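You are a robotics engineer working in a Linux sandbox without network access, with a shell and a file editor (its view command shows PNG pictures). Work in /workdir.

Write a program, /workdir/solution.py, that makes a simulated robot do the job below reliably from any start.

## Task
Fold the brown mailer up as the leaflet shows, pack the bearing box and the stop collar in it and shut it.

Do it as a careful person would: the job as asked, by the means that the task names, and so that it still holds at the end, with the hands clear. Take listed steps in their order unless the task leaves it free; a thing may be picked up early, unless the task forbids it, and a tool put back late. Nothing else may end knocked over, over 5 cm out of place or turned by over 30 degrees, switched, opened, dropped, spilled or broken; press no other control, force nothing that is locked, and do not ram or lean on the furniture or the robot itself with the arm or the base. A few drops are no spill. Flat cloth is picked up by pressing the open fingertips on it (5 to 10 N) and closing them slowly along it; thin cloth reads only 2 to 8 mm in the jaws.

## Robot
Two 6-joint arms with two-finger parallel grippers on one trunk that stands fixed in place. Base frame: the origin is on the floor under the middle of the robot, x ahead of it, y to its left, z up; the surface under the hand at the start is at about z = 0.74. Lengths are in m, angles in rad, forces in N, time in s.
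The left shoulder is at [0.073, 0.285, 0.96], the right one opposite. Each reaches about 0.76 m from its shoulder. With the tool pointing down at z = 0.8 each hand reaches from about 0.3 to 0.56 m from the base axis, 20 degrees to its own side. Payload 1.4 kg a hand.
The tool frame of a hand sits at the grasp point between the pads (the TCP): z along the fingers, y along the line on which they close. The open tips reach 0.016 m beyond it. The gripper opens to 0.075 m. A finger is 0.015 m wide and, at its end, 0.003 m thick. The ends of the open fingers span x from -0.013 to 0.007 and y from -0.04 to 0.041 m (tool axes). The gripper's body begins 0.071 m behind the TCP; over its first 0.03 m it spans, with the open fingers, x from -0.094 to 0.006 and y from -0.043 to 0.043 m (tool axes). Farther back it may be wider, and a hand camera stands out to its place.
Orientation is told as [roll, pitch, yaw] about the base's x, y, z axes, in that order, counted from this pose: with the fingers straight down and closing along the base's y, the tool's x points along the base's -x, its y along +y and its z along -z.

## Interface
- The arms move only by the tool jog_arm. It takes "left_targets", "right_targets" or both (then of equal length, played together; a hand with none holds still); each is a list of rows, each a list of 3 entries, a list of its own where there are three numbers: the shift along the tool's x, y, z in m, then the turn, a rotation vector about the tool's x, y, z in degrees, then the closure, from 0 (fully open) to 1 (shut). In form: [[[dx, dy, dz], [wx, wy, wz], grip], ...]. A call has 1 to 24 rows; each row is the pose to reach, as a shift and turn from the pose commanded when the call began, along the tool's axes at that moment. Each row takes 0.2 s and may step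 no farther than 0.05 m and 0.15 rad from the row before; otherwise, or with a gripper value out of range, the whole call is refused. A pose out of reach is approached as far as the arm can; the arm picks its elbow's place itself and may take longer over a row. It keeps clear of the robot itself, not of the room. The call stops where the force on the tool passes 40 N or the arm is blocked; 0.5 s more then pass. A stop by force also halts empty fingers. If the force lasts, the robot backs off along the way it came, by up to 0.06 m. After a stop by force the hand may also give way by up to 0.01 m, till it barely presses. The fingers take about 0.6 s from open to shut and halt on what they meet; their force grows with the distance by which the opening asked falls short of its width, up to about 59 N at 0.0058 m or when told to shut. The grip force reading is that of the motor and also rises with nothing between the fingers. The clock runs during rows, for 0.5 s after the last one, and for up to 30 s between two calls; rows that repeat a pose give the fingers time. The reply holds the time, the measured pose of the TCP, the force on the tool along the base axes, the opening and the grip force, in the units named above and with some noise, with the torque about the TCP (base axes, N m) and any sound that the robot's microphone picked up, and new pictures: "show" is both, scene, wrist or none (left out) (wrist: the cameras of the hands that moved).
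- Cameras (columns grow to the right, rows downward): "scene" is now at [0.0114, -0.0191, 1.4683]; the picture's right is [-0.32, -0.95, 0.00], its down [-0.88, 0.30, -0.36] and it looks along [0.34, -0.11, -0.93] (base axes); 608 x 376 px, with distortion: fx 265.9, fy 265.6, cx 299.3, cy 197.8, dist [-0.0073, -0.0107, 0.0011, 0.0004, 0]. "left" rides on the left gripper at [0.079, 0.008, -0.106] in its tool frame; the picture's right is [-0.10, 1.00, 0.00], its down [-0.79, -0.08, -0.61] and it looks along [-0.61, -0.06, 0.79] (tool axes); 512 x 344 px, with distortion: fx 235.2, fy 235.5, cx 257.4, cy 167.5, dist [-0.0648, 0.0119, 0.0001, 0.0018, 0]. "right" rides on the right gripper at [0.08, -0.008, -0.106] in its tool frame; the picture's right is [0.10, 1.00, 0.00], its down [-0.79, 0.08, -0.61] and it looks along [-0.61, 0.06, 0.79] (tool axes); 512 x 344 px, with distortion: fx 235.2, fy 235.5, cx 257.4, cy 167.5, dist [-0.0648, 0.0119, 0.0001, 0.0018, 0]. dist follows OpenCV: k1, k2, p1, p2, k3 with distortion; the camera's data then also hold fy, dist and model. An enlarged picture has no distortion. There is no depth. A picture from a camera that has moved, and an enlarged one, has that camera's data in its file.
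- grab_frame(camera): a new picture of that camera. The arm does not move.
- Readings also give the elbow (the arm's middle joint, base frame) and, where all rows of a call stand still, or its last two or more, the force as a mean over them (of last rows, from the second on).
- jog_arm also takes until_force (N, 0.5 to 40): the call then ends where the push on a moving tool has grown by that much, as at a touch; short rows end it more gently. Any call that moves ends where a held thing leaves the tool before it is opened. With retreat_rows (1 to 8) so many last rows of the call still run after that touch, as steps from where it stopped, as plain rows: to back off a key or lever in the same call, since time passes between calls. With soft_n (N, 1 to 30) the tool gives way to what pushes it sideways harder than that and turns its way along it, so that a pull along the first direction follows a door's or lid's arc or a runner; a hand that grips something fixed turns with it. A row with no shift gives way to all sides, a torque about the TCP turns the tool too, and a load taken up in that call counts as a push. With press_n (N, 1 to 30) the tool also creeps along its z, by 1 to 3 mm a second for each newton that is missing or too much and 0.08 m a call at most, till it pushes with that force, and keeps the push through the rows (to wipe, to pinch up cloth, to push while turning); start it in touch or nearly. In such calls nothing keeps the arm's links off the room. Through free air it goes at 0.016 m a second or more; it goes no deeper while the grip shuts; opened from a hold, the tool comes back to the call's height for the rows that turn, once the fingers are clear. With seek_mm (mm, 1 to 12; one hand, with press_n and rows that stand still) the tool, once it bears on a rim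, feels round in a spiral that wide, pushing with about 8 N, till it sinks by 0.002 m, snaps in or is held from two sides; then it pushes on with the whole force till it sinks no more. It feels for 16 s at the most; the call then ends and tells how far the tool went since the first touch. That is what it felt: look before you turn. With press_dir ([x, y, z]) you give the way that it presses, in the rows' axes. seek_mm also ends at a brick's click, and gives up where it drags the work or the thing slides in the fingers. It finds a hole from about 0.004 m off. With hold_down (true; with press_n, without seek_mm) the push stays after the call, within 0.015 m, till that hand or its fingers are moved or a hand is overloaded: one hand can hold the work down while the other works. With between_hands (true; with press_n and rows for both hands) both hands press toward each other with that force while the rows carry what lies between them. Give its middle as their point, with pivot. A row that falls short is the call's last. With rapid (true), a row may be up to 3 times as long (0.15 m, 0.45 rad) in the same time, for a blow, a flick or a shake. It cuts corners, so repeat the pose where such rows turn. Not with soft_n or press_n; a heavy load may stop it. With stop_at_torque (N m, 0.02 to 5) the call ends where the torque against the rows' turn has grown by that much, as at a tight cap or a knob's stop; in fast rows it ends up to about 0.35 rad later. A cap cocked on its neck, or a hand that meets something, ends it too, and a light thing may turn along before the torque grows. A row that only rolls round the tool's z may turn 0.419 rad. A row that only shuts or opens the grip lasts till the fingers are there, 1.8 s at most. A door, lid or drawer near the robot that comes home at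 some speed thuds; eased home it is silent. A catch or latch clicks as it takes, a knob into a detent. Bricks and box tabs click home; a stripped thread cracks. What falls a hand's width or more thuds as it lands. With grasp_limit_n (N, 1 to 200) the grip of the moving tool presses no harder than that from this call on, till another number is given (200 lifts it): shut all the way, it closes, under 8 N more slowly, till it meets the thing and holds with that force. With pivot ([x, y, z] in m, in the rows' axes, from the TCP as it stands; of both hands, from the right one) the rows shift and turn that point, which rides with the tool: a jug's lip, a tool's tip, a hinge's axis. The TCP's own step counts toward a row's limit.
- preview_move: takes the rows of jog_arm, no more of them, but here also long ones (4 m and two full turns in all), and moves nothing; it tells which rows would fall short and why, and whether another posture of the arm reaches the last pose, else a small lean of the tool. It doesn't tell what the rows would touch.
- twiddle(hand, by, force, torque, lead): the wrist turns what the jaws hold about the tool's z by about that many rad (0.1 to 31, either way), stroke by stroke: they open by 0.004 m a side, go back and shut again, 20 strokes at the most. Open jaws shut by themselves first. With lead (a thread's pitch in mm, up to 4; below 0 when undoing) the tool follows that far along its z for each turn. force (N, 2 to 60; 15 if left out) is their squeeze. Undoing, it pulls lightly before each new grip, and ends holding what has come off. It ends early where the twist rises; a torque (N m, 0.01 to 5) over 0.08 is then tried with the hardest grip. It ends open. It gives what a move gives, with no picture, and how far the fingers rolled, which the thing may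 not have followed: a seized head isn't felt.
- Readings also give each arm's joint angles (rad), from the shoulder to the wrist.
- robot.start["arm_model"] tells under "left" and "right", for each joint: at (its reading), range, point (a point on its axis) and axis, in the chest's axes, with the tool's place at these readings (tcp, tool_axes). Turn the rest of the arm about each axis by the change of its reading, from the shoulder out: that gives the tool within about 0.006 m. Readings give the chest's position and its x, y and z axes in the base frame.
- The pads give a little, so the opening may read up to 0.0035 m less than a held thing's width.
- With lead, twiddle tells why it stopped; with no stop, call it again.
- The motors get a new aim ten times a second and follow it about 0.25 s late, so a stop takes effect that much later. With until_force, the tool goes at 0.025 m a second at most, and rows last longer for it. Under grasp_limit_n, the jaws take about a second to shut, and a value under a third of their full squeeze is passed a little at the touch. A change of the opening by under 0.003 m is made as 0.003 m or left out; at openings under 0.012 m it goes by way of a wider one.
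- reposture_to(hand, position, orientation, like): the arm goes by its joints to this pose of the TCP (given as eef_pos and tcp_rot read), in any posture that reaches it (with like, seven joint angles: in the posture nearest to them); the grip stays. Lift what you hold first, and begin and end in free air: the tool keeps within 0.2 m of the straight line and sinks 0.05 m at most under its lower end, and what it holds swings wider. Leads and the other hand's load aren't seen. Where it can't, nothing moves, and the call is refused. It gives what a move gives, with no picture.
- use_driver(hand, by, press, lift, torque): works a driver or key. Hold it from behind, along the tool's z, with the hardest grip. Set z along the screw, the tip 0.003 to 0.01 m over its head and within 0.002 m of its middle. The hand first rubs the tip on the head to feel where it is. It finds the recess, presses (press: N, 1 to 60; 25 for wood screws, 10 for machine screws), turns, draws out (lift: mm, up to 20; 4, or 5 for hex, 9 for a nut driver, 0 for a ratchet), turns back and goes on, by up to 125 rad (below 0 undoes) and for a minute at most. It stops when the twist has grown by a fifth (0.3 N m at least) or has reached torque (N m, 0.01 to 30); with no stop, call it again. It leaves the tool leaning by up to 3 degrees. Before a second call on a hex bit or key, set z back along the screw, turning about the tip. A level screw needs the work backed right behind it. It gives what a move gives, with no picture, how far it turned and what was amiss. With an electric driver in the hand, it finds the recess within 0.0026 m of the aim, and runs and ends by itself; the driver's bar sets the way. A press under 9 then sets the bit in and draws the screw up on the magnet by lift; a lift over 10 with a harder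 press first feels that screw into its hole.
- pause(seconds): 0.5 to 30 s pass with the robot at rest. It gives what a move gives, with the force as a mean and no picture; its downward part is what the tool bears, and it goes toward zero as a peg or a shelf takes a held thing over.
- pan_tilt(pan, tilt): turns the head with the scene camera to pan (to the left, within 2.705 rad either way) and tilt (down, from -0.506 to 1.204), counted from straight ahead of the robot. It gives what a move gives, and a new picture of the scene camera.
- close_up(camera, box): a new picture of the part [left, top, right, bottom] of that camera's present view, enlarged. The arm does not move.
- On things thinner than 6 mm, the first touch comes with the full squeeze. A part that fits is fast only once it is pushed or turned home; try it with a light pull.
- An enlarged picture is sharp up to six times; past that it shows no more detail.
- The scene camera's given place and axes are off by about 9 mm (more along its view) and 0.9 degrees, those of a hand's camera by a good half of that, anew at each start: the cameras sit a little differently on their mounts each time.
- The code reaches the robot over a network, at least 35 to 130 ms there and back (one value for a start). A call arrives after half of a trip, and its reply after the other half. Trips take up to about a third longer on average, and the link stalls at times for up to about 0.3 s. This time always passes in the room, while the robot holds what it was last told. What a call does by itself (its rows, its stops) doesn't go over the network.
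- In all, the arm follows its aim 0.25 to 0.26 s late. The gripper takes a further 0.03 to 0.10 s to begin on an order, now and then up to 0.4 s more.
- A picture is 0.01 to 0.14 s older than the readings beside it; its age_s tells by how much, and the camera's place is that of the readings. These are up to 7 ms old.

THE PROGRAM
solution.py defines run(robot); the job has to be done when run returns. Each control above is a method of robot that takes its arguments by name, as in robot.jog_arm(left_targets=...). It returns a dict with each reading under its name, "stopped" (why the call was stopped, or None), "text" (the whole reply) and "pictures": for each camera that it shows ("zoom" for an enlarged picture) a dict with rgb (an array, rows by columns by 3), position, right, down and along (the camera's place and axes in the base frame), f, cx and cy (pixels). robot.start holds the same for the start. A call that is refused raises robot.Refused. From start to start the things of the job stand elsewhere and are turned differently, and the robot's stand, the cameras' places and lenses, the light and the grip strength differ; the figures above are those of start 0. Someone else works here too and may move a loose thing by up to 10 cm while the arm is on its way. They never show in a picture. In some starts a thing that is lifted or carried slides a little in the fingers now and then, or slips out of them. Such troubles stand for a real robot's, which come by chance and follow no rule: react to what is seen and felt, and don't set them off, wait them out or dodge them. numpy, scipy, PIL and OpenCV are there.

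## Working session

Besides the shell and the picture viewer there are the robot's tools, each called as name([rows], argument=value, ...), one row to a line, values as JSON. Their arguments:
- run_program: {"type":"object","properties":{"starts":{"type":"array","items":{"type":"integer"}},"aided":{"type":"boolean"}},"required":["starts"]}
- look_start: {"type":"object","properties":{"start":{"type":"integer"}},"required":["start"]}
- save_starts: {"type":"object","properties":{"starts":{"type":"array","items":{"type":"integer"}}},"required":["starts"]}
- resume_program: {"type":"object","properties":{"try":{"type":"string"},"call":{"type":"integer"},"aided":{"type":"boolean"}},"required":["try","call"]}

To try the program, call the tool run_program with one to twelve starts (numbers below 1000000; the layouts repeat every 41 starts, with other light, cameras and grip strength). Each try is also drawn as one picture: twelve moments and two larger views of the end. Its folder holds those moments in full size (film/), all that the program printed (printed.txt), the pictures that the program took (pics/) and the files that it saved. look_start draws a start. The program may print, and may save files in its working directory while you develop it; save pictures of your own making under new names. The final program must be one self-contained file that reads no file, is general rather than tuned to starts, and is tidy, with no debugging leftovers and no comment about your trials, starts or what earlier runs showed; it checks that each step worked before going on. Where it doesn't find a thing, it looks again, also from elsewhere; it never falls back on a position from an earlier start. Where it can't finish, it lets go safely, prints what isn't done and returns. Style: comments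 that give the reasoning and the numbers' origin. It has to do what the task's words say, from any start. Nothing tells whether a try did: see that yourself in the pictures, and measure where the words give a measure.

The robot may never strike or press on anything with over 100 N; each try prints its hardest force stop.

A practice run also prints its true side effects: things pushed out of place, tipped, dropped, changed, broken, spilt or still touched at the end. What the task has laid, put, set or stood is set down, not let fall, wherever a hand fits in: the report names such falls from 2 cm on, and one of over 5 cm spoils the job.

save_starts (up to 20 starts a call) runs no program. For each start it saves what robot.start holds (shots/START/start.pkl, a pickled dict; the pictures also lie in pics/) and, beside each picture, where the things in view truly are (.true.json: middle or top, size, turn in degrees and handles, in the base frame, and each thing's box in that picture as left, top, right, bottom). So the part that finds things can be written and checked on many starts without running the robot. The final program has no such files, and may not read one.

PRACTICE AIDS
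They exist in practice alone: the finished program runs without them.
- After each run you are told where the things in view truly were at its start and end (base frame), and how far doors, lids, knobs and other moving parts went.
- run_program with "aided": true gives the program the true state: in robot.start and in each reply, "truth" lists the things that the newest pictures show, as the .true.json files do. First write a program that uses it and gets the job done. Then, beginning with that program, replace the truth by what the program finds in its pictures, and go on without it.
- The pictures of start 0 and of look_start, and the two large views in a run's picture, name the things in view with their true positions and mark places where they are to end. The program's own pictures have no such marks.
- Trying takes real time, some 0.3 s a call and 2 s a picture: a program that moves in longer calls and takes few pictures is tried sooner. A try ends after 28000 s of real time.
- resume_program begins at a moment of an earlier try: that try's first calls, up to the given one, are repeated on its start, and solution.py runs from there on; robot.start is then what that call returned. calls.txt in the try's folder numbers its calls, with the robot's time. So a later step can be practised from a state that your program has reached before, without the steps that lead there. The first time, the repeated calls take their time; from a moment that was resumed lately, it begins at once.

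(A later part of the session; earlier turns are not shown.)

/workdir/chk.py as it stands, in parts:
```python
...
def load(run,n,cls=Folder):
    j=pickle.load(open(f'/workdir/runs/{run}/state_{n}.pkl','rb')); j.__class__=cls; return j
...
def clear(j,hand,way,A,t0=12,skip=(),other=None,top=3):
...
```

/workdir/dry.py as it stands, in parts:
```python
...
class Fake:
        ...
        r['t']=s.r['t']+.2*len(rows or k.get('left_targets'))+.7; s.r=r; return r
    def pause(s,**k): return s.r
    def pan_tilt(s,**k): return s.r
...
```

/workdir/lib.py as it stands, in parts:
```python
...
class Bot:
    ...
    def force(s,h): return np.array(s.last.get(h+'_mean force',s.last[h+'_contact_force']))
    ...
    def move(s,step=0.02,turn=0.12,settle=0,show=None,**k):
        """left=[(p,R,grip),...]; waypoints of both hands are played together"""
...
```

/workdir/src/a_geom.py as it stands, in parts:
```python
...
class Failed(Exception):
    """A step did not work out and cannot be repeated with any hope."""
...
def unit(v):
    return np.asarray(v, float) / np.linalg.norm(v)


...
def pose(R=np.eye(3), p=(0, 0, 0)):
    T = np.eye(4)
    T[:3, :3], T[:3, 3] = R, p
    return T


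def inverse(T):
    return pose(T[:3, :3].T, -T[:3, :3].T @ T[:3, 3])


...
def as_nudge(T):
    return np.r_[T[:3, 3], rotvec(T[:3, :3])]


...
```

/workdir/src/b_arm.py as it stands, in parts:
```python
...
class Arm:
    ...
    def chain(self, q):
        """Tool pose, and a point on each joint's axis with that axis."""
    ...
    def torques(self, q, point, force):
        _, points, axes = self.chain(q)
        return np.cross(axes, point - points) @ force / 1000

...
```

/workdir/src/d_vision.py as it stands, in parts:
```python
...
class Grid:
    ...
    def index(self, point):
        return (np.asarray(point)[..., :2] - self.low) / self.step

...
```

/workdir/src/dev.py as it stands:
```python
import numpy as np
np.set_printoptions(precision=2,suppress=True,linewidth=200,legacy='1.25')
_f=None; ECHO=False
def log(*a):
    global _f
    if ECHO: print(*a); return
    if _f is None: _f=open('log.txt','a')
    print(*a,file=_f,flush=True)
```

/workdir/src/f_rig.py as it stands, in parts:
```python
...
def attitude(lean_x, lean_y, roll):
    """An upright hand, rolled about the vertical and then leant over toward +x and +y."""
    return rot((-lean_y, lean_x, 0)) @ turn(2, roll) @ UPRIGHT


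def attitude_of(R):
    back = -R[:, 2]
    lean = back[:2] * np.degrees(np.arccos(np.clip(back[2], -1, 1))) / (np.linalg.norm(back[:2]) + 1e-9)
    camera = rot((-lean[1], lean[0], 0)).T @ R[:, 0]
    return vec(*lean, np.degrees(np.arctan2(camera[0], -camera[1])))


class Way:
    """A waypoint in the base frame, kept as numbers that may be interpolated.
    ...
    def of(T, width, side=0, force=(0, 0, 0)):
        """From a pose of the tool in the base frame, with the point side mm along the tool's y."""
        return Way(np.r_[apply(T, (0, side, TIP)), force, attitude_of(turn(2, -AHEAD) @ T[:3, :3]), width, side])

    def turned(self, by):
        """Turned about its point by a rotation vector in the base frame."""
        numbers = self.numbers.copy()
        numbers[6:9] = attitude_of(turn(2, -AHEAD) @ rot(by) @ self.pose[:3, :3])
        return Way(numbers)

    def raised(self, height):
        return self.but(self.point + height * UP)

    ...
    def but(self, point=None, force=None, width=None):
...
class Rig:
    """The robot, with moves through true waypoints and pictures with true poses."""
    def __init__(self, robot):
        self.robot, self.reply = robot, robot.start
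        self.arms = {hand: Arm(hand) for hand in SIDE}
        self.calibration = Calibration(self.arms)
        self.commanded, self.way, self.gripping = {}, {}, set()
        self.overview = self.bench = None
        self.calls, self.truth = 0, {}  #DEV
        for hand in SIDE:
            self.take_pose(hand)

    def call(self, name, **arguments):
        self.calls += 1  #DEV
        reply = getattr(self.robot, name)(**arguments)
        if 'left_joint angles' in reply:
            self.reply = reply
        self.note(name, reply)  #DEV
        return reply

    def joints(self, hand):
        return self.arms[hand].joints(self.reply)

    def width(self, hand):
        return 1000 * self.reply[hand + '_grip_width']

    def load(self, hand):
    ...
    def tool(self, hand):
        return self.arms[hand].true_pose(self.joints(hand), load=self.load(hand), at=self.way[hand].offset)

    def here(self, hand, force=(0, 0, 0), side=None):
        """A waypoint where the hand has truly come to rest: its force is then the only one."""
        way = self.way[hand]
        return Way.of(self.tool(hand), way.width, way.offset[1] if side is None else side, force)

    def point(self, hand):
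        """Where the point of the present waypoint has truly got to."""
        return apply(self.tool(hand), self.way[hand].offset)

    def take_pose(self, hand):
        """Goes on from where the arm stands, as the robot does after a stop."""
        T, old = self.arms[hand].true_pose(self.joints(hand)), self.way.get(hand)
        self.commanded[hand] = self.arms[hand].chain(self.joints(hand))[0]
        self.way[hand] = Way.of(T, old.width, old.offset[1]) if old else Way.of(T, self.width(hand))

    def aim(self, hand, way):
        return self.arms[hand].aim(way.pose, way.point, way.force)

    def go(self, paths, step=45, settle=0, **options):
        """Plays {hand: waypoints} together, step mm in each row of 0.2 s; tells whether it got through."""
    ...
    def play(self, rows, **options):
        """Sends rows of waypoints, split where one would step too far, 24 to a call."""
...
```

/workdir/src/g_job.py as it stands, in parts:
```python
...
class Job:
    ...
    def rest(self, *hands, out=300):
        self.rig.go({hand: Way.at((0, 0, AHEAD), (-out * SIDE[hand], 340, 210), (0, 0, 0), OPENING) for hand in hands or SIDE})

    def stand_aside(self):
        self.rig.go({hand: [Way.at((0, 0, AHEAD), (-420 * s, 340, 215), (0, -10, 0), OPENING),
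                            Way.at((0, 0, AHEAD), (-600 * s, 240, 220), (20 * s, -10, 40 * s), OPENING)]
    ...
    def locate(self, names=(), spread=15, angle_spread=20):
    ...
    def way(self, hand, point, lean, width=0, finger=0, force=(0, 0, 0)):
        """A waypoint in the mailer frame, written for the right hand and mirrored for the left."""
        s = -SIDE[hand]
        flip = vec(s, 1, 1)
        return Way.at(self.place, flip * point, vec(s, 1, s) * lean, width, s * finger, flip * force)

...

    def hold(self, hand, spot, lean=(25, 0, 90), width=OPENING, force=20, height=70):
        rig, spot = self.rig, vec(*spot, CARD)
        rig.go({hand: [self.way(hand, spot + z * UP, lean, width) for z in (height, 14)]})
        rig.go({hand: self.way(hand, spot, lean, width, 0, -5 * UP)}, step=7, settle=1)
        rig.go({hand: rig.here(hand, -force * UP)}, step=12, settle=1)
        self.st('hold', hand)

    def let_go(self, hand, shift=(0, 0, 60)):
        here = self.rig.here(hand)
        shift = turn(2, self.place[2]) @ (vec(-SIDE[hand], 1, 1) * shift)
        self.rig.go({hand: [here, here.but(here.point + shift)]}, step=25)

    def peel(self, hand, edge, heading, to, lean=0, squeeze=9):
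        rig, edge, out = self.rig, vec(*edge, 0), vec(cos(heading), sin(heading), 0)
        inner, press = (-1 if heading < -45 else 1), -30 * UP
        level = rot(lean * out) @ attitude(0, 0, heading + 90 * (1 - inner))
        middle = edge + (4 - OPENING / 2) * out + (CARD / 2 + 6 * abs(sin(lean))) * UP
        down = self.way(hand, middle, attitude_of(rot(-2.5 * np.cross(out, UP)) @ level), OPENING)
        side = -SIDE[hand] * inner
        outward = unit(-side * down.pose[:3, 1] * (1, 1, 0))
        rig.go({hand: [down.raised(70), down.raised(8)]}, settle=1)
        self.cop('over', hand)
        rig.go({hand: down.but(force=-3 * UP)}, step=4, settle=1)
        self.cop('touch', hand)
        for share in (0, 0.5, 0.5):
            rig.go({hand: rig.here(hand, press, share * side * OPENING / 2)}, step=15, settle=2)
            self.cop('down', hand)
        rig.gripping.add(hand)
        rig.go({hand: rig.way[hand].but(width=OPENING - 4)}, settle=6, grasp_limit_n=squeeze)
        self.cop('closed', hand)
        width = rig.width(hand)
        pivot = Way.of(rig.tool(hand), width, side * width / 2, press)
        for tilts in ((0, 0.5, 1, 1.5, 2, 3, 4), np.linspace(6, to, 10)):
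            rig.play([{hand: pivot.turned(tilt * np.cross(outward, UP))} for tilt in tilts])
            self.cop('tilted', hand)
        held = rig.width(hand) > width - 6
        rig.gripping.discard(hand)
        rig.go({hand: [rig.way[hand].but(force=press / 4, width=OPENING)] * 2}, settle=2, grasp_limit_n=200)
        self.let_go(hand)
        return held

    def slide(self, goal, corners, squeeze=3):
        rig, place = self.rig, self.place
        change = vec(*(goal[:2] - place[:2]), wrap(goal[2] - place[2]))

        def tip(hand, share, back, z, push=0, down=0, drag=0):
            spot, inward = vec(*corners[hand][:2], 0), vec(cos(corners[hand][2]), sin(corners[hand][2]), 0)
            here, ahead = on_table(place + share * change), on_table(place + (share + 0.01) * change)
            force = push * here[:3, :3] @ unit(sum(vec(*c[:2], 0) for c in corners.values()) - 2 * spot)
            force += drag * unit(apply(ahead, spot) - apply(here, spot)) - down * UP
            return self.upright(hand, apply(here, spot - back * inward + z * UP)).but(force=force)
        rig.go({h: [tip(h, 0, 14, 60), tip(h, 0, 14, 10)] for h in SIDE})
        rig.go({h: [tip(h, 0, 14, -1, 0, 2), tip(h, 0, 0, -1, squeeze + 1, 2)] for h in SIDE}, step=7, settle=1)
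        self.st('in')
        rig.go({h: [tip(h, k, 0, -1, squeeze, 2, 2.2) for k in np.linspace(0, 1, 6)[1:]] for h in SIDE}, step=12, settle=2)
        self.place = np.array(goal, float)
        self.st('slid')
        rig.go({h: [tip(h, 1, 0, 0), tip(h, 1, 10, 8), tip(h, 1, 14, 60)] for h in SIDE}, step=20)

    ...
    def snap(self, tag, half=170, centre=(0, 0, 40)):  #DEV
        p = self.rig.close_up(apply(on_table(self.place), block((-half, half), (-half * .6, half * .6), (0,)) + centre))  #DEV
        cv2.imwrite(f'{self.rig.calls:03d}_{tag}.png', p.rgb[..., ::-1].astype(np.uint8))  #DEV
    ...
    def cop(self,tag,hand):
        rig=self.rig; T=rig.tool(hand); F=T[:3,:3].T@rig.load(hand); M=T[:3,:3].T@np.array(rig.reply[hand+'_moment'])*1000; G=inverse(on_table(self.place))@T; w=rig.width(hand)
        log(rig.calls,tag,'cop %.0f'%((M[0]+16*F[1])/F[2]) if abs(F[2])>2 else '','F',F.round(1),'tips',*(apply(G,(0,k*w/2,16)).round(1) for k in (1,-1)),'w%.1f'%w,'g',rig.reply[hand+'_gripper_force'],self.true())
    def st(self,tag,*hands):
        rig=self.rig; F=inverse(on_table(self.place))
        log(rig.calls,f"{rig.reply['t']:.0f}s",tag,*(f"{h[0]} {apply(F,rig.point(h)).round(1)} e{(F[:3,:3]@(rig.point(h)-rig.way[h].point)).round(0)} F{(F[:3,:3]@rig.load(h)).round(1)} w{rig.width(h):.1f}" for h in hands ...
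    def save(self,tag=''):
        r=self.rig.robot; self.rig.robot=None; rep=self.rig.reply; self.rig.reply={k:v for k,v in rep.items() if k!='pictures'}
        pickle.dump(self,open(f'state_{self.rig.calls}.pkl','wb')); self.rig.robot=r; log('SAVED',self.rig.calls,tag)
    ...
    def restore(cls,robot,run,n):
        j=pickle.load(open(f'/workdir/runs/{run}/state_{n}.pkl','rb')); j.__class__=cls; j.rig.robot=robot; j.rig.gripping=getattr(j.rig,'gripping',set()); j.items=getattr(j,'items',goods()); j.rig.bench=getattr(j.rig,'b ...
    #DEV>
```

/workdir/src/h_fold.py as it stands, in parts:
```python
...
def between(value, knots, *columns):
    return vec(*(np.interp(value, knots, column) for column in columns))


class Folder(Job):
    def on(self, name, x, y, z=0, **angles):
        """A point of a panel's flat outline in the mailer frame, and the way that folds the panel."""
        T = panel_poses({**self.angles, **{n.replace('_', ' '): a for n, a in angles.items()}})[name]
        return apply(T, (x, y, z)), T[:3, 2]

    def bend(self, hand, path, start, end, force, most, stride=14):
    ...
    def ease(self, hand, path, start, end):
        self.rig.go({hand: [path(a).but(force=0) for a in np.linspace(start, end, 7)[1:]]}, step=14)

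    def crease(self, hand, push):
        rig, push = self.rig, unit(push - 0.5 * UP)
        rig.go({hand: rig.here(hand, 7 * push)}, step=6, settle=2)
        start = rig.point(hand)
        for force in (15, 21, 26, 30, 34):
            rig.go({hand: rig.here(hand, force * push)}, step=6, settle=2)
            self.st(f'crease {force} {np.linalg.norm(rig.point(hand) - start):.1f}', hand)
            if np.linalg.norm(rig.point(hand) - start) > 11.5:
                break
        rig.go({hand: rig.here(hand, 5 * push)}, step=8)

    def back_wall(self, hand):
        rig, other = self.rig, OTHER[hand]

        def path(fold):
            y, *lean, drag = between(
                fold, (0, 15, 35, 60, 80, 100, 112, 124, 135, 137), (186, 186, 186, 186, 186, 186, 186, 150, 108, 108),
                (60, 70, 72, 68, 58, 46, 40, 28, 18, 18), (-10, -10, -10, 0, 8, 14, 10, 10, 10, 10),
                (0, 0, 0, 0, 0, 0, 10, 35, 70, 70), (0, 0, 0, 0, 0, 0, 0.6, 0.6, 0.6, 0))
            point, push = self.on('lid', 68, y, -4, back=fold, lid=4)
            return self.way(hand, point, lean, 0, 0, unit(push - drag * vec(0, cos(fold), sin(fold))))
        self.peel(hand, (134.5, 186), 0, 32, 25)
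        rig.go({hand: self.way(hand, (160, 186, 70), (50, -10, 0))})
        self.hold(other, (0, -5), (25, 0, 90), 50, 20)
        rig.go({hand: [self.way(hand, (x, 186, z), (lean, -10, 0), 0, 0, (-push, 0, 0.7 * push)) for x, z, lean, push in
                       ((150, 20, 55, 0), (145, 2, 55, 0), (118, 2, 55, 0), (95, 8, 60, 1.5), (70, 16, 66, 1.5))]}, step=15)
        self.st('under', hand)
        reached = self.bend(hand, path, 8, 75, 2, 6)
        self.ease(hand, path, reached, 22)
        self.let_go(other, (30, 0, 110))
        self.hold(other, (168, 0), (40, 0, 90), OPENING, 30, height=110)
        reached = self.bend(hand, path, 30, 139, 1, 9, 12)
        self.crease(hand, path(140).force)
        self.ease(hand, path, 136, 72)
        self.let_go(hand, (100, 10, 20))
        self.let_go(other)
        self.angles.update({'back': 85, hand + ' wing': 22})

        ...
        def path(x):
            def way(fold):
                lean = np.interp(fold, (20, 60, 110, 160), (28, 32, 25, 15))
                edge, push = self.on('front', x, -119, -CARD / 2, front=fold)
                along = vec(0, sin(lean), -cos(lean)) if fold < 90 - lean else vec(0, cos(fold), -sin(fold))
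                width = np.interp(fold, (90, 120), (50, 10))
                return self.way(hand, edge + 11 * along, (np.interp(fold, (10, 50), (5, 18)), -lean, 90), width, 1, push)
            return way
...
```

```bash
cd /workdir && cat > t1.py <<'E'
from chk import *
import glob
for f in sorted(glob.glob('runs/03[3-9]*/state_*.pkl'))+glob.glob('runs/041*/state_*.pkl'):
    j=pickle.load(open(f,'rb')); rig=j.rig
    for h in SIDE:
        a=rig.arms[h]; q=rig.joints(h); T,P,A=a.chain(q); F=rig.load(h); M=np.array(rig.reply[h+'_moment'])
        tau=a.torques(q,T[:3,3],F)+A@M
        est=a.chain(q-np.degrees(MOTOR_GIVE*tau))[0]
        print(f[5:8],h[0],'meas',as_nudge(inverse(rig.commanded[h])@T).round(1),'est',as_nudge(inverse(rig.commanded[h])@est).round(1),h+'_mean force' in rig.reply,(T[:3,3]-1000*np.array(rig.reply[h+'_eef_pos'])).round(1))
E
python3 t1.py; grep -o "mean[^\"]\{0,60\}" runs/042_start17/calls.txt | head -3
```

```text
033 l meas [-2.1 -1.   0.2  0.2 -0.2  0.4] est [ 7.8 -2.5  0.5  0.6  2.2  0.1] False [0.4 0.3 0.2]
033 r meas [-0.9  1.4  0.4 -0.3 -0.3 -0.3] est [-12.7   0.3  -0.2  -0.   -3.2  -0.3] False [0.3 0.2 0.1]
033 l meas [ 0.  -1.2  2.7  0.3  0.3  0.4] est [-11.7  -4.2   1.1   1.   -2.6   0.2] False [-0.2  0.4  0.4]
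033 r meas [ 1.6  0.7 -0.5 -0.1 -0.  -0.5] est [-13.3   3.9   0.3  -0.9  -3.4  -0.3] False [ 0.1  0.1 -0.2]
034 l meas [-0.2 -1.2  2.7  0.4  0.1  0.4] est [10.1  0.4  0.9  0.   2.5  0.4] False [ 0.  -0.4 -0.3]
034 r meas [ 0.7 -0.1 -0.2 -0.3 -0.1  0.6] est [ 6.5 -0.7 -1.6 -0.2  1.2  0.2] False [-0.2 -0.1 -0.2]
035 l meas [-65.6  38.9 -50.1  -8.7 -10.5   5.8] est [-2.   7.1 -2.9 -1.3 -0.   0.8] False [-0.1 -0.   0.2]
035 r meas [-0.8 -2.5 -3.1  0.4 -0.3 -0.2] est [-6.5  5.6 -3.  -1.1 -1.4 -1. ] False [ 0.1  0.2 -0. ]
035 l meas [-65.6  38.9 -50.1  -8.7 -10.5   5.8] est [-6.9 12.7 -1.8 -2.4 -1.1  1.5] False [-0.1 -0.   0.2]
035 r meas [-8.1  5.7 -2.  -1.2 -1.   0.1] est [ 1.7 -1.4 -0.5  0.2  0.8  0.8] False [ 0.1 -0.1 -0. ]
036 l meas [-66.7  38.2 -50.7  -8.6 -10.7   5.9] est [ 0.4  0.8 -0.2 -0.2  0.3  0.1] False [-0.5 -0.2 -0.4]
036 r meas [-1.6 -1.3 -2.8  0.1 -0.2  0.3] est [-2.8  2.7 -0.8 -0.7 -0.5 -0.4] False [-0.2 -0.2 -0.1]
036 l meas [-66.7  38.2 -50.7  -8.6 -10.7   5.9] est [-4.   5.9 -0.3 -1.1 -0.5  0.9] False [-0.5 -0.2 -0.4]
036 r meas [-22.4  20.2  -5.5  -4.2  -3.9  -0.8] est [-9.6  7.1 -1.9 -1.4 -1.8 -0.6] False [0.4 0.1 0.3]
037 l meas [-17.3   7.   -4.8  -0.6  -2.2   1.6] est [-7.4 11.  -2.1 -1.6 -0.2  2.7] False [0.2 0.3 0.3]
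037 r meas [-20.8  18.5  -4.8  -3.6  -3.7  -0.7] est [-5.   3.  -0.9 -0.4 -1.  -0.1] False [0.2 0.4 0.1]
037 l meas [-11.8   6.7  -4.1  -0.8  -1.4   1.3] est [-5.9  2.6 -2.2 -0.4 -0.4  0.4] False [0.2 0.1 0. ]
037 r meas [-33.1  42.2 -24.7 -10.8  -4.9   4.2] est [-11.5  12.   -2.3  -2.6  -2.3   1.6] False [-0.2  0.  -0.3]
038 l meas [ -6.7  10.9 -17.5  -3.1  -0.8   0.3] est [-7.6 12.3 -4.4 -2.8 -1.6  0.7] False [-0.2  0.2 -0.3]
038 r meas [ 0.3  0.1 -0.6 -0.3 -0.2  0.5] est [ 2.1  1.4 -1.  -0.6  0.2  0.4] False [-0.  -0.3 -0.2]
039 l meas [ 0.3 -0.9  2.9  0.3  0.3  0.3] est [ 4.9 -1.5  3.8  0.4  1.5  0.2] False [0.2 0.1 0.3]
039 r meas [ 0.6  1.2 -1.1 -0.2 -0.1 -0.3] est [-12.2  -3.1   0.3   0.9  -3.   -0.5] False [ 0.3 -0.   0.1]
041 l meas [ 0.2 -2.   2.9  0.2  0.7  0.6] est [ 0.8 -4.3  0.7  0.7  0.6  0.5] False [ 0.  -0.2  0.1]
041 r meas [-2.4 -1.4  1.1 -0.5 -0.2  0.1] est [10.9 -0.5  1.3 -0.6  3.2  0.3] False [-0.2 -0.2 -0. ]
```

```bash
cd /workdir && cat src/a_geom.py | sed -n 1,98p
```

```text
from dev import log  #DEV
from functools import lru_cache

import cv2
import numpy as np
from scipy.optimize import least_squares
from scipy.spatial.transform import Rotation

TABLE = 740.0                       # height of the bench top in the base frame
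SIDE = {'left': 1, 'right': -1}     # sign of each shoulder's y in the base frame
OTHER = {'left': 'right', 'right': 'left'}
UP = np.array([0.0, 0.0, 1.0])


class Failed(Exception):
    """A step did not work out and cannot be repeated with any hope."""


# ---------------------------------------------------------------- geometry

def vec(*v):
    return np.array(v, float)


def unit(v):
    return np.asarray(v, float) / np.linalg.norm(v)


def sin(deg):
    return np.sin(np.radians(deg))


def cos(deg):
    return np.cos(np.radians(deg))


def angle(y, x):
    return np.degrees(np.arctan2(y, x))


def wrap(deg):
    return (deg + 180) % 360 - 180


def turn(axis, deg):
    """Rotation about axis 0, 1 or 2."""
    i, j = (axis + 1) % 3, (axis + 2) % 3
    R = np.eye(3)
    R[i, i] = R[j, j] = cos(deg)
    R[j, i] = sin(deg)
    R[i, j] = -R[j, i]
    return R


def rot(v):
    return Rotation.from_rotvec(v, degrees=True).as_matrix()


def rotvec(R):
    return Rotation.from_matrix(R).as_rotvec(degrees=True)


def pose(R=np.eye(3), p=(0, 0, 0)):
    T = np.eye(4)
    T[:3, :3], T[:3, 3] = R, p
    return T


def inverse(T):
    return pose(T[:3, :3].T, -T[:3, :3].T @ T[:3, 3])


def apply(T, points):
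    """Points taken through a pose, or through each of many poses."""
    points = np.asarray(points, float)
    return points @ np.swapaxes(T[..., :3, :3], -1, -2) + (T[..., None, :3, 3] if points.ndim > 1 else T[..., :3, 3])


def nudge(v):
    """Pose of a small shift v[:3] and turn v[3:6]."""
    return pose(rot(v[3:6]), v[:3])


def as_nudge(T):
    return np.r_[T[:3, 3], rotvec(T[:3, :3])]


def on_table(place):
    """Pose of a thing that lies on the bench at place = (x, y, yaw), or of many."""
    x, y, yaw = np.moveaxis(np.asarray(place, float), -1, 0)
    T = np.tile(pose(p=TABLE * UP), x.shape + (1, 1))
    T[..., 0, 0] = T[..., 1, 1] = cos(yaw)
    T[..., 1, 0], T[..., 0, 1], T[..., 0, 3], T[..., 1, 3] = sin(yaw), -sin(yaw), x, y
    return T


def block(xs, ys, zs):
    return np.array([(x, y, z) for x in xs for y in ys for z in zs], float)
```

```bash
cd /workdir
python3 - <<'E'
p='src/f_rig.py'; s=open(p).read()
s=s.replace("self.commanded, self.way, self.gripping = {}, {}, set()","self.commanded, self.way, self.gripping, self.unsure = {}, {}, set(), set()")
s=s.replace('''                for hand in SIDE:
                    self.take_pose(hand)
                return False
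        return True
''','''                for hand in SIDE:
                    self.take_pose(hand)
                self.unsure.update(hands)
                return False
        return True

    def confirm(self, hand):
        """An arm settles for a moment after a stop, so its aim is known anew only by an absolute move."""
        T = self.commanded[hand]
        try:
            self.call('reposture_to', hand=hand, position=(T[:3, 3] / 1000).tolist(),
                      orientation=Rotation.from_matrix(T[:3, :3] @ TOOL_DOWN).as_euler('xyz').tolist(),
                      like=list(self.reply[hand + '_joint angles']))
            self.unsure.discard(hand)
        except self.robot.Refused:
            pass
''')
open(p,'w').write(s)
p='src/g_job.py'; s=open(p).read()
s=s.replace('''(0, 0, 0), OPENING) for hand in hands or SIDE})
''','''(0, 0, 0), OPENING) for hand in hands or SIDE})
        for hand in sorted(self.rig.unsure & set(hands or SIDE)):
            self.rig.confirm(hand)
''',1)
s=s.replace("j.rig.gripping=getattr(","j.rig.unsure=getattr(j.rig,'unsure',set()); j.rig.gripping=getattr(")
a=s.index("    def hold(self"); b=s.index("    def let_go(self")
s=s[:a]+'''    def touch(self, hand, way, height=70):
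        """Comes down on a waypoint. Joint friction keeps the hand up to 5 mm above its aim."""
        self.rig.go({hand: [way.raised(height), way.raised(12)]})
        self.rig.go({hand: way.raised(-7)}, step=7, settle=1)

    def hold(self, hand, spot, lean=(25, 0, 90), width=OPENING, force=20, height=70):
        self.touch(hand, self.way(hand, (*spot, CARD), lean, width), height)
        self.rig.go({hand: self.rig.here(hand, -force * UP)}, step=14, settle=1)
        self.st('hold', hand)

'''+s[b:]
a=s.index("    def peel(self"); b=s.index("    def slide(self")
s=s[:a]+'''    def peel(self, hand, edge, heading, to, lean=0):
        rig, edge, out = self.rig, vec(*edge, 0), vec(cos(heading), sin(heading), 0)
        inner = -1 if heading < -45 else 1
        level = rot(lean * out) @ attitude(0, 0, heading + 90 * (1 - inner))
        middle = edge + (4 - OPENING / 2) * out + (CARD / 2 + 6 * abs(sin(lean))) * UP
        down = self.way(hand, middle, attitude_of(rot(-2.5 * np.cross(out, UP)) @ level), OPENING)
        side = -SIDE[hand] * inner
        hinge, press = np.cross(-side * down.pose[:3, 1], UP), unit(0.4 * down.pose[:3, 2] - UP)
        self.touch(hand, down)
        self.cop('touch', hand)
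        for _ in range(2):
            rig.go({hand: rig.here(hand, 26 * press, side * OPENING / 4)}, step=14, settle=2)
            self.cop('down', hand)
        rig.gripping.add(hand)
        rig.go({hand: rig.way[hand].but(width=OPENING - 4)}, settle=4, grasp_limit_n=9)
        self.cop('closed', hand)
        width = rig.width(hand)
        pivot = Way.of(rig.tool(hand), width, side * width / 2)
        rig.play([{hand: pivot.turned(tilt * hinge).but(force=(26 - 4 * tilt / to) * press)}
                  for tilt in (-1, -0.5, 0, 0.5, 1, 1.5, 2, 3, *np.linspace(4, to, 10))])
        self.cop('tilted', hand)
        held = rig.width(hand) > 56
        rig.gripping.discard(hand)
        rig.play([{hand: rig.way[hand].but(force=force * press, width=OPENING)} for force in (20, 16, 12, 8, 4)], grasp_limit_n=200)
        self.let_go(hand)
        return held

'''+s[b:]
open(p,'w').write(s)
E
cat > solution.py <<'E'
import sys; sys.path.insert(0,'/workdir/src')
from h_fold import *
def run(robot):
    j=Folder.restore(robot,'030_start17',108); rig=j.rig; R,Lh='right','left'
    j.back_wall(R); rig.unsure.add(R); j.rest(); j.st('done'); j.locate(); j.snap('back'); j.save()
    robot.pan_tilt(pan=2.5,tilt=-0.5)
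E
sed -i 's/    def pause(s,\*\*k): return s.r/    def pause(s,**k): return s.r\n    reposture_to=pause/' dry.py; ./dry.py | tail
```

```text
NEAR 121 {'table right': 9}
dry ok, t=275
```

resume_program(try="030_start17", call=108, aided=true)

```text
start 17: the program ran to its end; ended at 268 s after 43 calls; force stops 0; side effects: none; picture: runs/043_start17/film.png
truly, at the start (base frame, m): brown mailer middle [0.416, -0.052, 0.741], turned -105.0 degrees; bearing box middle [0.534, 0.222, 0.749], turned 45.0 degrees; brown mailer inside top [0.42, -0.053, 0.743], turned -105.0 degrees; stop collar middle [0.528, -0.239, 0.748], turned 26.0 degrees; brown mailer right inner wall middle [0.367, -0.24, 0.742], turned to -0.0 degrees (shut 90.0, open 0.0); brown mailer right wall top middle [0.376, -0.207, 0.742], turned to -0.0 degrees (shut 90.0, open 0.0); brown mailer right outer wall middle [0.385, -0.173, 0.742], turned to 0.0 degrees (shut 90.0, open 0.0); brown mailer right front ear middle [0.303, -0.141, 0.742], turned to 0.0 degrees (shut 90.0, open 0.0); brown mailer left inner wall middle [0.465, 0.136, 0.742], turned to 0.0 degrees (shut 90.0, open 0.0)
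truly, at the end (base frame, m): brown mailer middle [0.339, -0.052, 0.742], turned -93.0 degrees; bearing box middle [0.431, 0.495, 0.749], turned 45.0 degrees; brown mailer inside top [0.343, -0.052, 0.743], turned -93.0 degrees; stop collar middle [0.423, -0.498, 0.748], turned 27.0 degrees; brown mailer right inner wall middle [0.328, -0.246, 0.743], turned to 1.1 degrees (shut 90.0, open 0.0); brown mailer right wall top middle [0.33, -0.212, 0.742], turned to 1.0 degrees (shut 90.0, open 0.0); brown mailer right outer wall middle [0.332, -0.177, 0.742], turned to 0.2 degrees (shut 90.0, open 0.0); brown mailer right back ear middle [0.415, -0.172, 0.756], turned to -0.0 degrees (shut 90.0, open 0.0); brown mailer right lid wing middle [0.49, -0.165, 0.805], turned to 18.5 degrees (shut 90.0, open 0.0); brown mailer left inner wall middle [0.351, 0.142, 0.742], turned to 0.4 degrees (shut 90.0, open 0.0); brown mailer right front ear middle [0.246, -0.162, 0.742], turned to 1.1 degrees (shut 90.0, open 0.0); brown mailer left wall top middle [0.349, 0.107, 0.742], turned to -0.4 degrees (shut 90.0, open 0.0); brown mailer left outer wall middle [0.347, 0.073, 0.742], turned to -0.0 degrees (shut 90.0, open 0.0); brown mailer left front ear middle [0.26, 0.068, 0.742], turned to 1.1 degrees (shut 90.0, open 0.0); brown mailer left back ear middle [0.429, 0.058, 0.756], turned to 0.8 degrees (shut 90.0, open 0.0); brown mailer back wall middle [0.423, -0.057, 0.757], turned to 28.8 degrees (shut 90.0, open 0.0)
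truly, parts that move: brown mailer right inner wall turns from 90 (shut) to 0 (open) degrees: -0 at the start, -0 to 1.1 on the way, 1.1 at the end; brown mailer right wall top turns from 90 (shut) to 0 (open) degrees: -0 at the start, -0 to 1 on the way, 1 at the end; brown mailer right outer wall turns from 90 (shut) to 0 (open) degrees: 0 at the start, 0 to 0.4 on the way, 0.2 at the end; brown mailer right front ear turns from 90 (shut) to 0 (open) degrees: 0 at the start, 0 to 1.1 on the way, 1.1 at the end; brown mailer left inner wall turns from 90 (shut) to 0 (open) degrees: 0 at the start, 0 to 2 on the way, 0.4 at the end; brown mailer right back ear turns from 90 (shut) to 0 (open) degrees: 0.1 at the start, -0 to 0.1 on the way, -0 at the end; brown mailer left wall top turns from 90 (shut) to 0 (open) degrees: 0.2 at the start, -0.4 to 2.3 on the way, -0.4 at the end; brown mailer right lid wing turns from 90 (shut) to 0 (open) degrees: 0 at the start, 0 to 41.6 on the way, 18.5 at the end
```

```bash
cd /workdir && ./rr 50 | cut -c1-175
```

```text
/workdir/runs/043_start17/
110 touch cop -40 F [-1 -0.7 -3.9] tips [63.8 187.8 6.3] [138.7 188 3] w75.0 g 0.0 | M[339, -54, 742] -95.0
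111 down cop 6 F [-8.6 1.8 -23.9] tips [64.9 189.7 6.8] [139.7 189.7 4.4] w74.9 g 0.1 | M[339, -54, 742] -95.0
112 down cop 14 F [-8.1 0.2 -24.8] tips [66.4 188.7 5.3] [141.3 188.6 3.4] w74.9 g 0.1 | M[339, -54, 742] -95.0
113 closed cop 20 F [-7.9 0.2 -24.8] tips [66.4 188.2 5.2] [139.5 188.1 3.3] w73.1 g 6.1 | M[339, -54, 742] -95.0
114 tilted cop 36 F [-5.4 -11.3 -18.1] tips [66.9 188.6 8.9] [125 188.5 41.4] w66.6 g 4.7 | RLW=41 M[339, -54, 742] -95.0
120 213s hold l [3.5 -1.7 5.4] e[3 2 1] F[1.3 0.6 18.9] w49.0 | RLW=15 M[339, -54, 741] -95.0
NEAR 121 {'table right': 9}
121 216s under r [78.9 193.3 18.1] e[9 7 2] F[3.1 1.1 1.2] w0.0 | BW=6 lid=2 RLW=42 M[339, -52, 741] -94.0
122 218s bend 18 f2.0 r [76.6 181.5 42.3] e[9 5 -8] F[2.9 1.6 -3.7] w0.0 | BW=18 lid=7 RLW=38 M[339, -52, 741] -94.0
123 219s bend 30 f3.4 r [74.9 168.8 67.6] e[7 3 -3] F[3.4 2 -2.7] w0.0 | BW=31 lid=7 RLW=35 M[339, -52, 741] -94.0
124 220s bend 44 f3.9 r [75.2 147.8 91.9] e[7 -1 -0] F[4 1 -0.3] w0.0 | BW=45 lid=7 RLW=29 M[339, -52, 741] -94.0
125 222s bend 59 f3.8 r [75.8 120.6 108.1] e[8 -4 -4] F[3.4 0.8 -1.7] w0.0 | BW=60 lid=7 RLW=20 M[339, -51, 741] -93.0
126 223s bend 75 f3.5 r [76.3 88.2 119.6] e[8 -6 -6] F[3 0.7 0.2] w0.0 | BW=76 lid=7 RLW=20 M[339, -51, 741] -93.0
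131 235s hold l [-166 1 3.1] e[1 0 -3] F[2.2 1.6 27.5] w75.0 | BW=36 lid=2 RLW=21 M[339, -51, 742] -94.0
132 236s bend 42 f1.0 r [68 153.3 89] e[-0 1 0] F[0.2 1.5 -0.4] w0.0 | BW=43 LFE=1 LIW=1 LOW=2 LWT=2 lid=2 RLW=24 M[339, -51, 752] -94.0 tilt 4
133 238s bend 54 f1.1 r [69 131.2 104.9] e[1 -1 -2] F[0.1 0.3 -1.3] w0.0 | BW=51 LFE=1 LIW=2 LOW=2 LWT=2 lid=2 RLW=22 M[339, -51, 756] -94.0 tilt 6
134 239s bend 65 f1.1 r [69.9 110.4 117.6] e[2 2 -3] F[1 2.4 -1.2] w0.0 | BW=63 LFE=1 LIW=2 LOW=2 LWT=2 lid=2 RLW=20 M[339, -51, 757] -94.0 tilt 6
135 240s bend 75 f1.4 r [70.2 89.2 126.3] e[2 4 -2] F[0.6 3.5 -0.4] w0.0 | BW=74 LFE=1 LIW=2 LOW=2 LWT=2 lid=4 RLW=20 M[339, -51, 757] -94.0 tilt 7
136 241s bend 90 f2.0 r [68.7 55.3 128.5] e[1 -7 -3] F[0.8 0.7 -0.7] w0.0 | BW=29 LBE=1 LFE=1 RLW=18 RWT=1 M[339, -52, 742] -94.0
137 243s bend 103 f1.0 r [70.4 26.2 126.3] e[2 -3 -2] F[0.4 1.1 0] w0.0 | BW=29 LBE=1 LFE=1 RIW=1 RLW=18 RWT=1 M[339, -52, 742] -94.0
138 244s bend 115 f0.6 r [68.1 5.6 109.8] e[0 0 -1] F[-1.1 1.2 0.5] w0.0 | BW=29 LBE=1 LFE=1 RFE=1 RIW=1 RLW=18 RWT=1 M[339, -52, 742] -94.0
139 246s bend 127 f0.5 r [69.5 7.1 69.9] e[1 -2 1] F[0.6 -0.4 0.3] w0.0 | BW=29 LBE=1 LFE=1 RFE=1 RIW=1 RWT=1 M[339, -52, 742] -94.0
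140 247s bend 141 f0.5 r [69.8 16.1 40.2] e[2 -4 1] F[0.7 -0.7 0.5] w0.0 | BW=29 LBE=1 LFE=1 RFE=1 RIW=1 RLW=18 RWT=1 M[339, -52, 742] -94.0
142 252s crease 15 49.9 r [102.3 -46.9 10.1] e[20 -41 -20] F[0.5 -0.7 0.1] w0.0 | BW=29 LBE=1 LFE=1 RFE=1 RIW=1 RWT=1 M[339, -52, 742] -94.0
148 265s done l [-350.5 -33.9 207.6] e[0 1 -2] F[-0.6 0.7 -0.3] w74.9 r [247.3 18.6 209.2] e[0 2 -1] F[0.6 1.1 0.8] w74.9 | BW=29 LBE=1 LFE=1 RFE=1 RIW=1 RLW=18 RWT=1 M[339, -
locate [344.5 -51.8 -92.8] moved [0.1 0.4 2.1] 126 0.56 | BW=29 LBE=1 LFE=1 RFE=1 RIW=1 RLW=18 RWT=1 M[339, -52, 742] -93.0
SAVED 150 
28.04:36
```

```bash
cd /workdir && cat > p3.py <<'E'
from chk import *
j=load('031_start17',148); print(j.place)
def push(fold):
    y, *lean, drag = between(fold, (0, 15, 35, 60, 80, 100, 112, 124, 135, 137), (186, 186, 186, 186, 186, 186, 186, 150, 108, 108),
                (60, 70, 72, 68, 58, 46, 40, 28, 18, 18), (-10, -10, -10, 0, 8, 14, 10, 10, 10, 10),
                (0, 0, 0, 0, 0, 0, 10, 35, 70, 70), (0, 0, 0, 0, 0, 0, 0.6, 0.6, 0.6, 0))
    return j.way('right',j.on('lid', 68, y, -4, back=fold, lid=4)[0],lean)
for spot,lean,ths in (((-20,-12),(30,-14,90),(95,105)),((-30,-15),(32,-15,70),(95,105)),((-80,-35),(45,-20,20),(120,135,150)),((-80,-35),(50,-15,0),(120,135,150)),((-82,-38),(55,-10,-10),(120,135,150)),((-110,-35),(45,-15,10),(120,135,150))):
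    for th in ths:
        j.angles={'right wing':22,'back':th,'lid':4}
        print(th,clear(j,'left',j.way('left',(*spot,3),lean),j.angles,t0=20,skip=('base','left outer','left top','left inner','front','left front ear'),other=push(th)))
E
python3 p3.py
```

```text
[333.67 -44.3  -95.39]
95 [ 20 -12   3] [-30 -14 -90] lid=31@131 RW=37@131 back=38@91 | tab=38 ik=56 hands=32
105 [ 20 -12   3] [-30 -14 -90] lid=7@140 tuck=21@209 RW=22@131 | tab=38 ik=56 hands=11
95 [ 30 -15   3] [-32 -15 -70] lid=7@131 tuck=32@143 RW=36@131 | tab=35 ik=57 hands=24
105 [ 30 -15   3] [-32 -15 -70] lid=0@112 tuck=8@213 RW=28@125 | tab=35 ik=57 hands=16
120 [ 80 -35   3] [-45 -20 -20] tuck=-1@209 lid=-1@102 LW=11@209 | tab=15 ik=51 hands=14
135 [ 80 -35   3] [-45 -20 -20] lid=-1@113 tuck=-1@167 back=14@106 | tab=15 ik=51 hands=4
150 [ 80 -35   3] [-45 -20 -20] lid=-1@61 tuck=0@133 RW=11@37 | tab=15 ik=51 hands=3
120 [ 80 -35   3] [-50 -15   0] lid=-1@123 tuck=0@212 back=1@122 | tab=15 ik=49 hands=25
135 [ 80 -35   3] [-50 -15   0] lid=-1@124 back=-0@126 LW=1@200 | tab=15 ik=49 hands=3
150 [ 80 -35   3] [-50 -15   0] lid=-1@85 tuck=-1@153 back=1@106 | tab=15 ik=49 hands=3
120 [ 82 -38   3] [-55 -10  10] lid=-1@106 back=-0@121 LW=-0@198 | tab=9 ik=45 hands=33
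135 [ 82 -38   3] [-55 -10  10] lid=-1@81 back=-1@102 LW=-0@199 | tab=9 ik=45 hands=16
150 [ 82 -38   3] [-55 -10  10] tuck=-1@160 lid=-1@75 back=-1@84 | tab=9 ik=45 hands=9
120 [110 -35   3] [-45 -15 -10] lid=-1@130 tuck=-0@175 RW=-0@98 | tab=24 ik=60 hands=1
135 [110 -35   3] [-45 -15 -10] lid=-1@169 RW=-1@70 back=2@106 | tab=24 ik=60 hands=2
150 [110 -35   3] [-45 -15 -10] lid=-1@67 RW=-1@49 tuck=-1@165 | tab=24 ik=60 hands=1
```

```bash
cd /workdir && sed -i "s/j.way('left',(\*spot,3),lean)/j.way('left',(-spot[0],spot[1],3),lean)/" p3.py && python3 p3.py
```

```text
[333.67 -44.3  -95.39]
95 [-20 -12   3] [-30 -14 -90] lid=31@131 LW=35@104 back=38@91 | tab=38 ik=48 hands=56
105 [-20 -12   3] [-30 -14 -90] lid=7@140 LW=17@113 tuck=21@209 | tab=38 ik=48 hands=48
95 [-30 -15   3] [-32 -15 -70] lid=7@131 tuck=32@143 LW=32@111 | tab=35 ik=46 hands=80
105 [-30 -15   3] [-32 -15 -70] lid=0@112 tuck=9@198 LW=15@109 | tab=35 ik=46 hands=72
120 [-80 -35   3] [-45 -20 -20] LW=-0@106 lid=12@122 LBE=24@83 | tab=15 ik=27 hands=160
135 [-80 -35   3] [-45 -20 -20] LW=-1@81 lid=12@67 LBE=16@67 | tab=15 ik=27 hands=96
150 [-80 -35   3] [-45 -20 -20] LW=-1@70 lid=8@44 LBE=15@52 | tab=15 ik=27 hands=91
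120 [-80 -35   3] [-50 -15   0] LW=-0@104 LBE=17@103 back=34@67 | tab=15 ik=31 hands=173
135 [-80 -35   3] [-50 -15   0] LW=-0@80 LBE=12@76 back=25@52 | tab=15 ik=31 hands=122
150 [-80 -35   3] [-50 -15   0] LW=-1@51 LBE=7@59 lid=17@37 | tab=15 ik=31 hands=119
120 [-82 -38   3] [-55 -10  10] LW=1@106 LBE=12@102 back=38@67 | tab=9 ik=35 hands=176
135 [-82 -38   3] [-55 -10  10] LW=0@96 LBE=9@78 back=30@67 | tab=9 ik=35 hands=142
150 [-82 -38   3] [-55 -10  10] LW=-1@72 LBE=5@59 back=22@45 | tab=9 ik=35 hands=136
120 [-110  -35    3] [-45 -15 -10] LW=1@112 LBE=31@78 | tab=24 ik=31 hands=195
135 [-110  -35    3] [-45 -15 -10] LW=1@80 LBE=24@63 | tab=24 ik=31 hands=129
150 [-110  -35    3] [-45 -15 -10] LW=-1@52 LBE=18@44 back=36@32 | tab=24 ik=31 hands=127
```

```bash
cd /workdir && python3 - <<'E'
p='src/h_fold.py'; s=open(p).read()
s=s.replace("self.hold(other, (0, -5), (25, 0, 90), 50, 20)","self.hold(other, (20, -14), (30, -16, 90), 0, 24)")
s=s.replace("((150, 20, 55, 0), (145, 2, 55, 0), (118, 2, 55, 0), (95, 8, 60, 1.5), (70, 16, 66, 1.5))","((150, 20, 55, 0), (145, 2, 55, 0), (118, 2, 55, 0), (92, 3, 57, 1.5), (66, 8, 60, 2))")
s=s.replace('''        reached = self.bend(hand, path, 8, 75, 2, 6)
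        self.ease(hand, path, reached, 22)
        self.let_go(other, (30, 0, 110))
''','''        reached = self.bend(hand, path, 8, 100, 2, 6)
        self.ease(hand, path, reached, 38)
        self.let_go(other, (30, -20, 110))
''').replace("self.bend(hand, path, 30, 139, 1, 9, 12)","self.bend(hand, path, 48, 139, 0.5, 9, 12)")
s=s.replace('''        start = rig.point(hand)
''','''        start = rig.point(hand)
        if np.linalg.norm(start - rig.way[hand].point) > 12:
            raise Failed('no wall')
''')
open(p,'w').write(s)
E
./dry.py | tail
```

```text
NEAR 121 {'table right': 10}
dry ok, t=278
```

resume_program(try="030_start17", call=108, aided=true)

```text
start 17: the program crashed; ended at 251 s after 34 calls; force stops 0; side effects: spares mailer left front ear is still touched; spares mailer left inner is still touched; spares mailer lid is still touched; picture: runs/044_start17/film.png
truly, at the start (base frame, m): brown mailer middle [0.416, -0.052, 0.741], turned -105.0 degrees; bearing box middle [0.534, 0.222, 0.749], turned 45.0 degrees; brown mailer inside top [0.42, -0.053, 0.743], turned -105.0 degrees; stop collar middle [0.528, -0.239, 0.748], turned 26.0 degrees; brown mailer right inner wall middle [0.367, -0.24, 0.742], turned to -0.0 degrees (shut 90.0, open 0.0); brown mailer right wall top middle [0.376, -0.207, 0.742], turned to -0.0 degrees (shut 90.0, open 0.0); brown mailer right outer wall middle [0.385, -0.173, 0.742], turned to 0.0 degrees (shut 90.0, open 0.0); brown mailer right front ear middle [0.303, -0.141, 0.742], turned to 0.0 degrees (shut 90.0, open 0.0); brown mailer left inner wall middle [0.465, 0.136, 0.742], turned to 0.0 degrees (shut 90.0, open 0.0)
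truly, at the end (base frame, m): brown mailer middle [0.307, -0.04, 0.744], turned -135.0 degrees; bearing box middle [0.431, 0.495, 0.749], turned 45.0 degrees; brown mailer inside top [0.309, -0.043, 0.746], turned -135.0 degrees; brown mailer left front ear middle [0.327, 0.102, 0.742], turned to -2.2 degrees (shut 90.0, open 0.0); brown mailer back wall middle [0.347, -0.081, 0.778], turned to 86.0 degrees (shut 90.0, open 0.0); brown mailer right back ear middle [0.265, -0.163, 0.774], turned to 0.1 degrees (shut 90.0, open 0.0); brown mailer left wall top middle [0.42, 0.073, 0.744], turned to -0.2 degrees (shut 90.0, open 0.0); brown mailer left outer wall middle [0.395, 0.048, 0.745], turned to -3.1 degrees (shut 90.0, open 0.0); brown mailer left inner wall middle [0.444, 0.097, 0.744], turned to 2.0 degrees (shut 90.0, open 0.0); brown mailer lid middle [0.343, -0.08, 0.864], turned to 6.4 degrees (shut 90.0, open 0.0); brown mailer right lid wing middle [0.264, -0.148, 0.862], turned to 18.6 degrees (shut 90.0, open 0.0); brown mailer right outer wall middle [0.218, -0.129, 0.742], turned to 0.0 degrees (shut 90.0, open 0.0); brown mailer right wall top middle [0.194, -0.153, 0.741], turned to -0.0 degrees (shut 90.0, open 0.0); brown mailer left back ear middle [0.428, 0.0, 0.779], turned to 0.0 degrees (shut 90.0, open 0.0); brown mailer front wall middle [0.245, 0.022, 0.741], turned to 1.3 degrees (shut 90.0, open 0.0); brown mailer tuck flap middle [0.336, -0.076, 0.947], turned to 0.3 degrees (shut 90.0, open 0.0)
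truly, parts that move: brown mailer right inner wall turns from 90 (shut) to 0 (open) degrees: -0 at the start, -0 to -0 on the way, 0 at the end; brown mailer right wall top turns from 90 (shut) to 0 (open) degrees: -0 at the start, -0 to -0 on the way, -0 at the end; brown mailer right outer wall turns from 90 (shut) to 0 (open) degrees: 0 at the start, -0.1 to 0.4 on the way, 0 at the end; brown mailer right front ear turns from 90 (shut) to 0 (open) degrees: 0 at the start, 0 to 0.3 on the way, 0.3 at the end; brown mailer left inner wall turns from 90 (shut) to 0 (open) degrees: 0 at the start, 0 to 2.8 on the way, 2 at the end; brown mailer right back ear turns from 90 (shut) to 0 (open) degrees: 0.1 at the start, 0.1 to 0.1 on the way, 0.1 at the end; brown mailer left wall top turns from 90 (shut) to 0 (open) degrees: 0.2 at the start, -0.5 to 0.2 on the way, -0.2 at the end; brown mailer right lid wing turns from 90 (shut) to 0 (open) degrees: 0 at the start, 0 to 40.6 on the way, 18.6 at the end
Traceback (most recent call last):
  File "solution.py", line 5, in run
    j.back_wall(R); rig.unsure.add(R); j.rest(); j.st('done'); j.locate(); j.snap('back'); j.save()
    ~~~~~~~~~~~^^^
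  File "/workdir/src/h_fold.py", line 65, in back_wall
    self.crease(hand, path(140).force)
    ~~~~~~~~~~~^^^^^^^^^^^^^^^^^^^^^^^
  File "/workdir/src/h_fold.py", line 36, in crease
    raise Failed('no wall')
a_geom.Failed: no wall
```

```bash
cd /workdir && ./rr 50 | cut -c1-175
```

```text
/workdir/runs/044_start17/
110 touch cop -41 F [-1 -0.7 -3.9] tips [63.3 189.1 7.1] [138.3 189.2 3.7] w75.0 g 0.0 | M[339, -54, 742] -95.0
111 down cop -3 F [-9 2.3 -24] tips [64.6 189.9 6.6] [139.3 189.9 4.1] w74.7 g 0.1 | M[339, -54, 742] -95.0
112 down cop 13 F [-8.9 0.5 -24.8] tips [66.1 189.7 6.2] [140.8 189.6 4.1] w74.7 g 0.1 | M[339, -54, 742] -95.0
113 closed cop 20 F [-8.4 0.7 -24.2] tips [66.9 189.6 6.3] [139.7 189.4 4.2] w72.9 g 5.6 | M[339, -54, 742] -95.0
114 tilted cop 32 F [-4.2 -12.8 -18.8] tips [67.8 187.9 9.4] [125.9 188.1 42] w66.6 g 8.3 | RLW=41 M[339, -54, 742] -95.0
STOP 120 stopped in row 13 (left hand): the arm was blocked (hand on something outside); the commanded pose is now the measured one
120 214s hold l [-13.9 -8.9 6] e[1 1 1] F[-0.5 -0.2 2.4] w0.0 | RLW=15 M[342, -58, 741] -95.0
NEAR 121 {'table right': 10}
121 218s under r [65 188.5 14.2] e[-1 3 6] F[1.6 -0.6 0.1] w0.0 | BW=3 lid=1 RLW=34 M[347, -51, 742] -84.0
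122 219s bend 19 f2.0 r [68.8 178 43.1] e[1 2 -8] F[0.7 1.5 -2.1] w0.0 | BW=13 FW=2 lid=4 RLW=34 M[347, -53, 744] -84.0 tilt 2
123 220s bend 30 f3.0 r [70.2 166.5 66.4] e[2 2 -6] F[1 2.2 -2.5] w0.0 | BW=24 FW=4 lid=5 RLW=37 M[347, -53, 745] -84.0 tilt 4
124 222s bend 43 f3.9 r [72.3 147.8 86.6] e[4 -1 -5] F[1.3 2.5 -3] w0.0 | BW=40 FW=4 LOW=1 lid=5 RLW=39 M[347, -52, 746] -84.0 tilt 4
125 223s bend 57 f4.2 r [73.1 122 103.6] e[5 -5 -7] F[1.9 2.7 -2] w0.0 | BW=60 FW=3 LFE=1 LOW=1 lid=5 RLW=39 M[348, -51, 746] -83.0 tilt 3
126 225s bend 74 f4.1 r [69.2 90.4 123.2] e[1 -8 -1] F[1.5 1.6 -0.8] w0.0 | BW=79 FW=3 LFE=1 LOW=1 lid=5 RLW=19 M[343, -54, 745] -86.0 tilt 3
127 226s bend 92 f3.2 r [69.2 52 126.9] e[1 -8 -4] F[0.2 0.5 -0.2] w0.0 | BW=70 FW=2 LFE=1 lid=5 RLW=19 M[317, -53, 743] -121.0 tilt 2
128 227s bend 107 f2.0 r [74.2 20.5 120] e[6 -4 -7] F[0.8 1.4 -1] w0.0 | BW=73 FW=2 LFE=1 lid=5 RLW=19 M[309, -48, 743] -138.0 tilt 1
133 238s hold l [-173 -9.3 0.8] e[-2 -5 -5] F[2.9 -2.5 26.5] w74.7 | BW=40 FW=1 lid=2 RLW=19 M[308, -41, 742] -134.0
134 240s bend 60 f0.5 r [68.3 118.8 111.2] e[0 -2 -3] F[-0.4 0.5 -0.6] w0.0 | BW=47 FW=1 LIW=1 LOW=-2 lid=2 RLW=19 M[308, -41, 743] -134.0 tilt 2
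135 241s bend 73 f0.4 r [69.1 92.7 122.5] e[1 -3 -3] F[0.4 -2.7 -0.2] w0.0 | BW=52 FW=1 LIW=2 LOW=-2 lid=3 RLW=19 M[308, -41, 744] -134.0 tilt 2
136 242s bend 83 f0.1 r [70.2 71.5 128.3] e[2 4 -2] F[1.6 0.3 0.2] w0.0 | BW=56 FW=2 LFE=-1 LIW=2 LOW=-3 lid=3 RLW=19 M[308, -41, 745] -134.0 tilt 3
137 243s bend 94 f0.7 r [69.8 47.4 127.6] e[2 3 -3] F[0.7 1.4 -0.1] w0.0 | BW=62 FW=2 LFE=-2 LIW=3 LOW=-4 lid=3 RLW=19 M[308, -41, 746] -134.0 tilt 4
138 244s bend 105 f1.0 r [70.3 24.4 122.2] e[2 4 -4] F[1.2 2.2 -0.2] w0.0 | BW=68 FW=2 LFE=-3 LIW=3 LOW=-5 lid=3 RLW=19 M[308, -41, 746] -134.0 tilt 5
139 246s bend 118 f1.2 r [69.8 9.7 101.1] e[2 5 -3] F[0.2 1.3 -0.9] w0.0 | BW=72 FW=1 LFE=-3 LIW=2 LOW=-4 lid=5 RLW=19 M[307, -40, 745] -135.0 tilt 3
140 248s bend 130 f1.2 r [71.3 14.7 57.4] e[3 1 -1] F[0.9 1.8 1] w0.0 | BW=76 FW=1 LFE=-2 LIW=2 LOW=-3 lid=6 RLW=19 M[307, -40, 744] -135.0 tilt 3
141 249s bend 142 f1.2 r [70.8 17.4 37.8] e[3 -1 1] F[1.7 0.5 0.7] w0.0 | BW=83 FW=1 LFE=-2 LIW=2 LOW=-3 lid=7 RLW=19 M[307, -40, 744] -135.0 tilt 3
28.04:39
```

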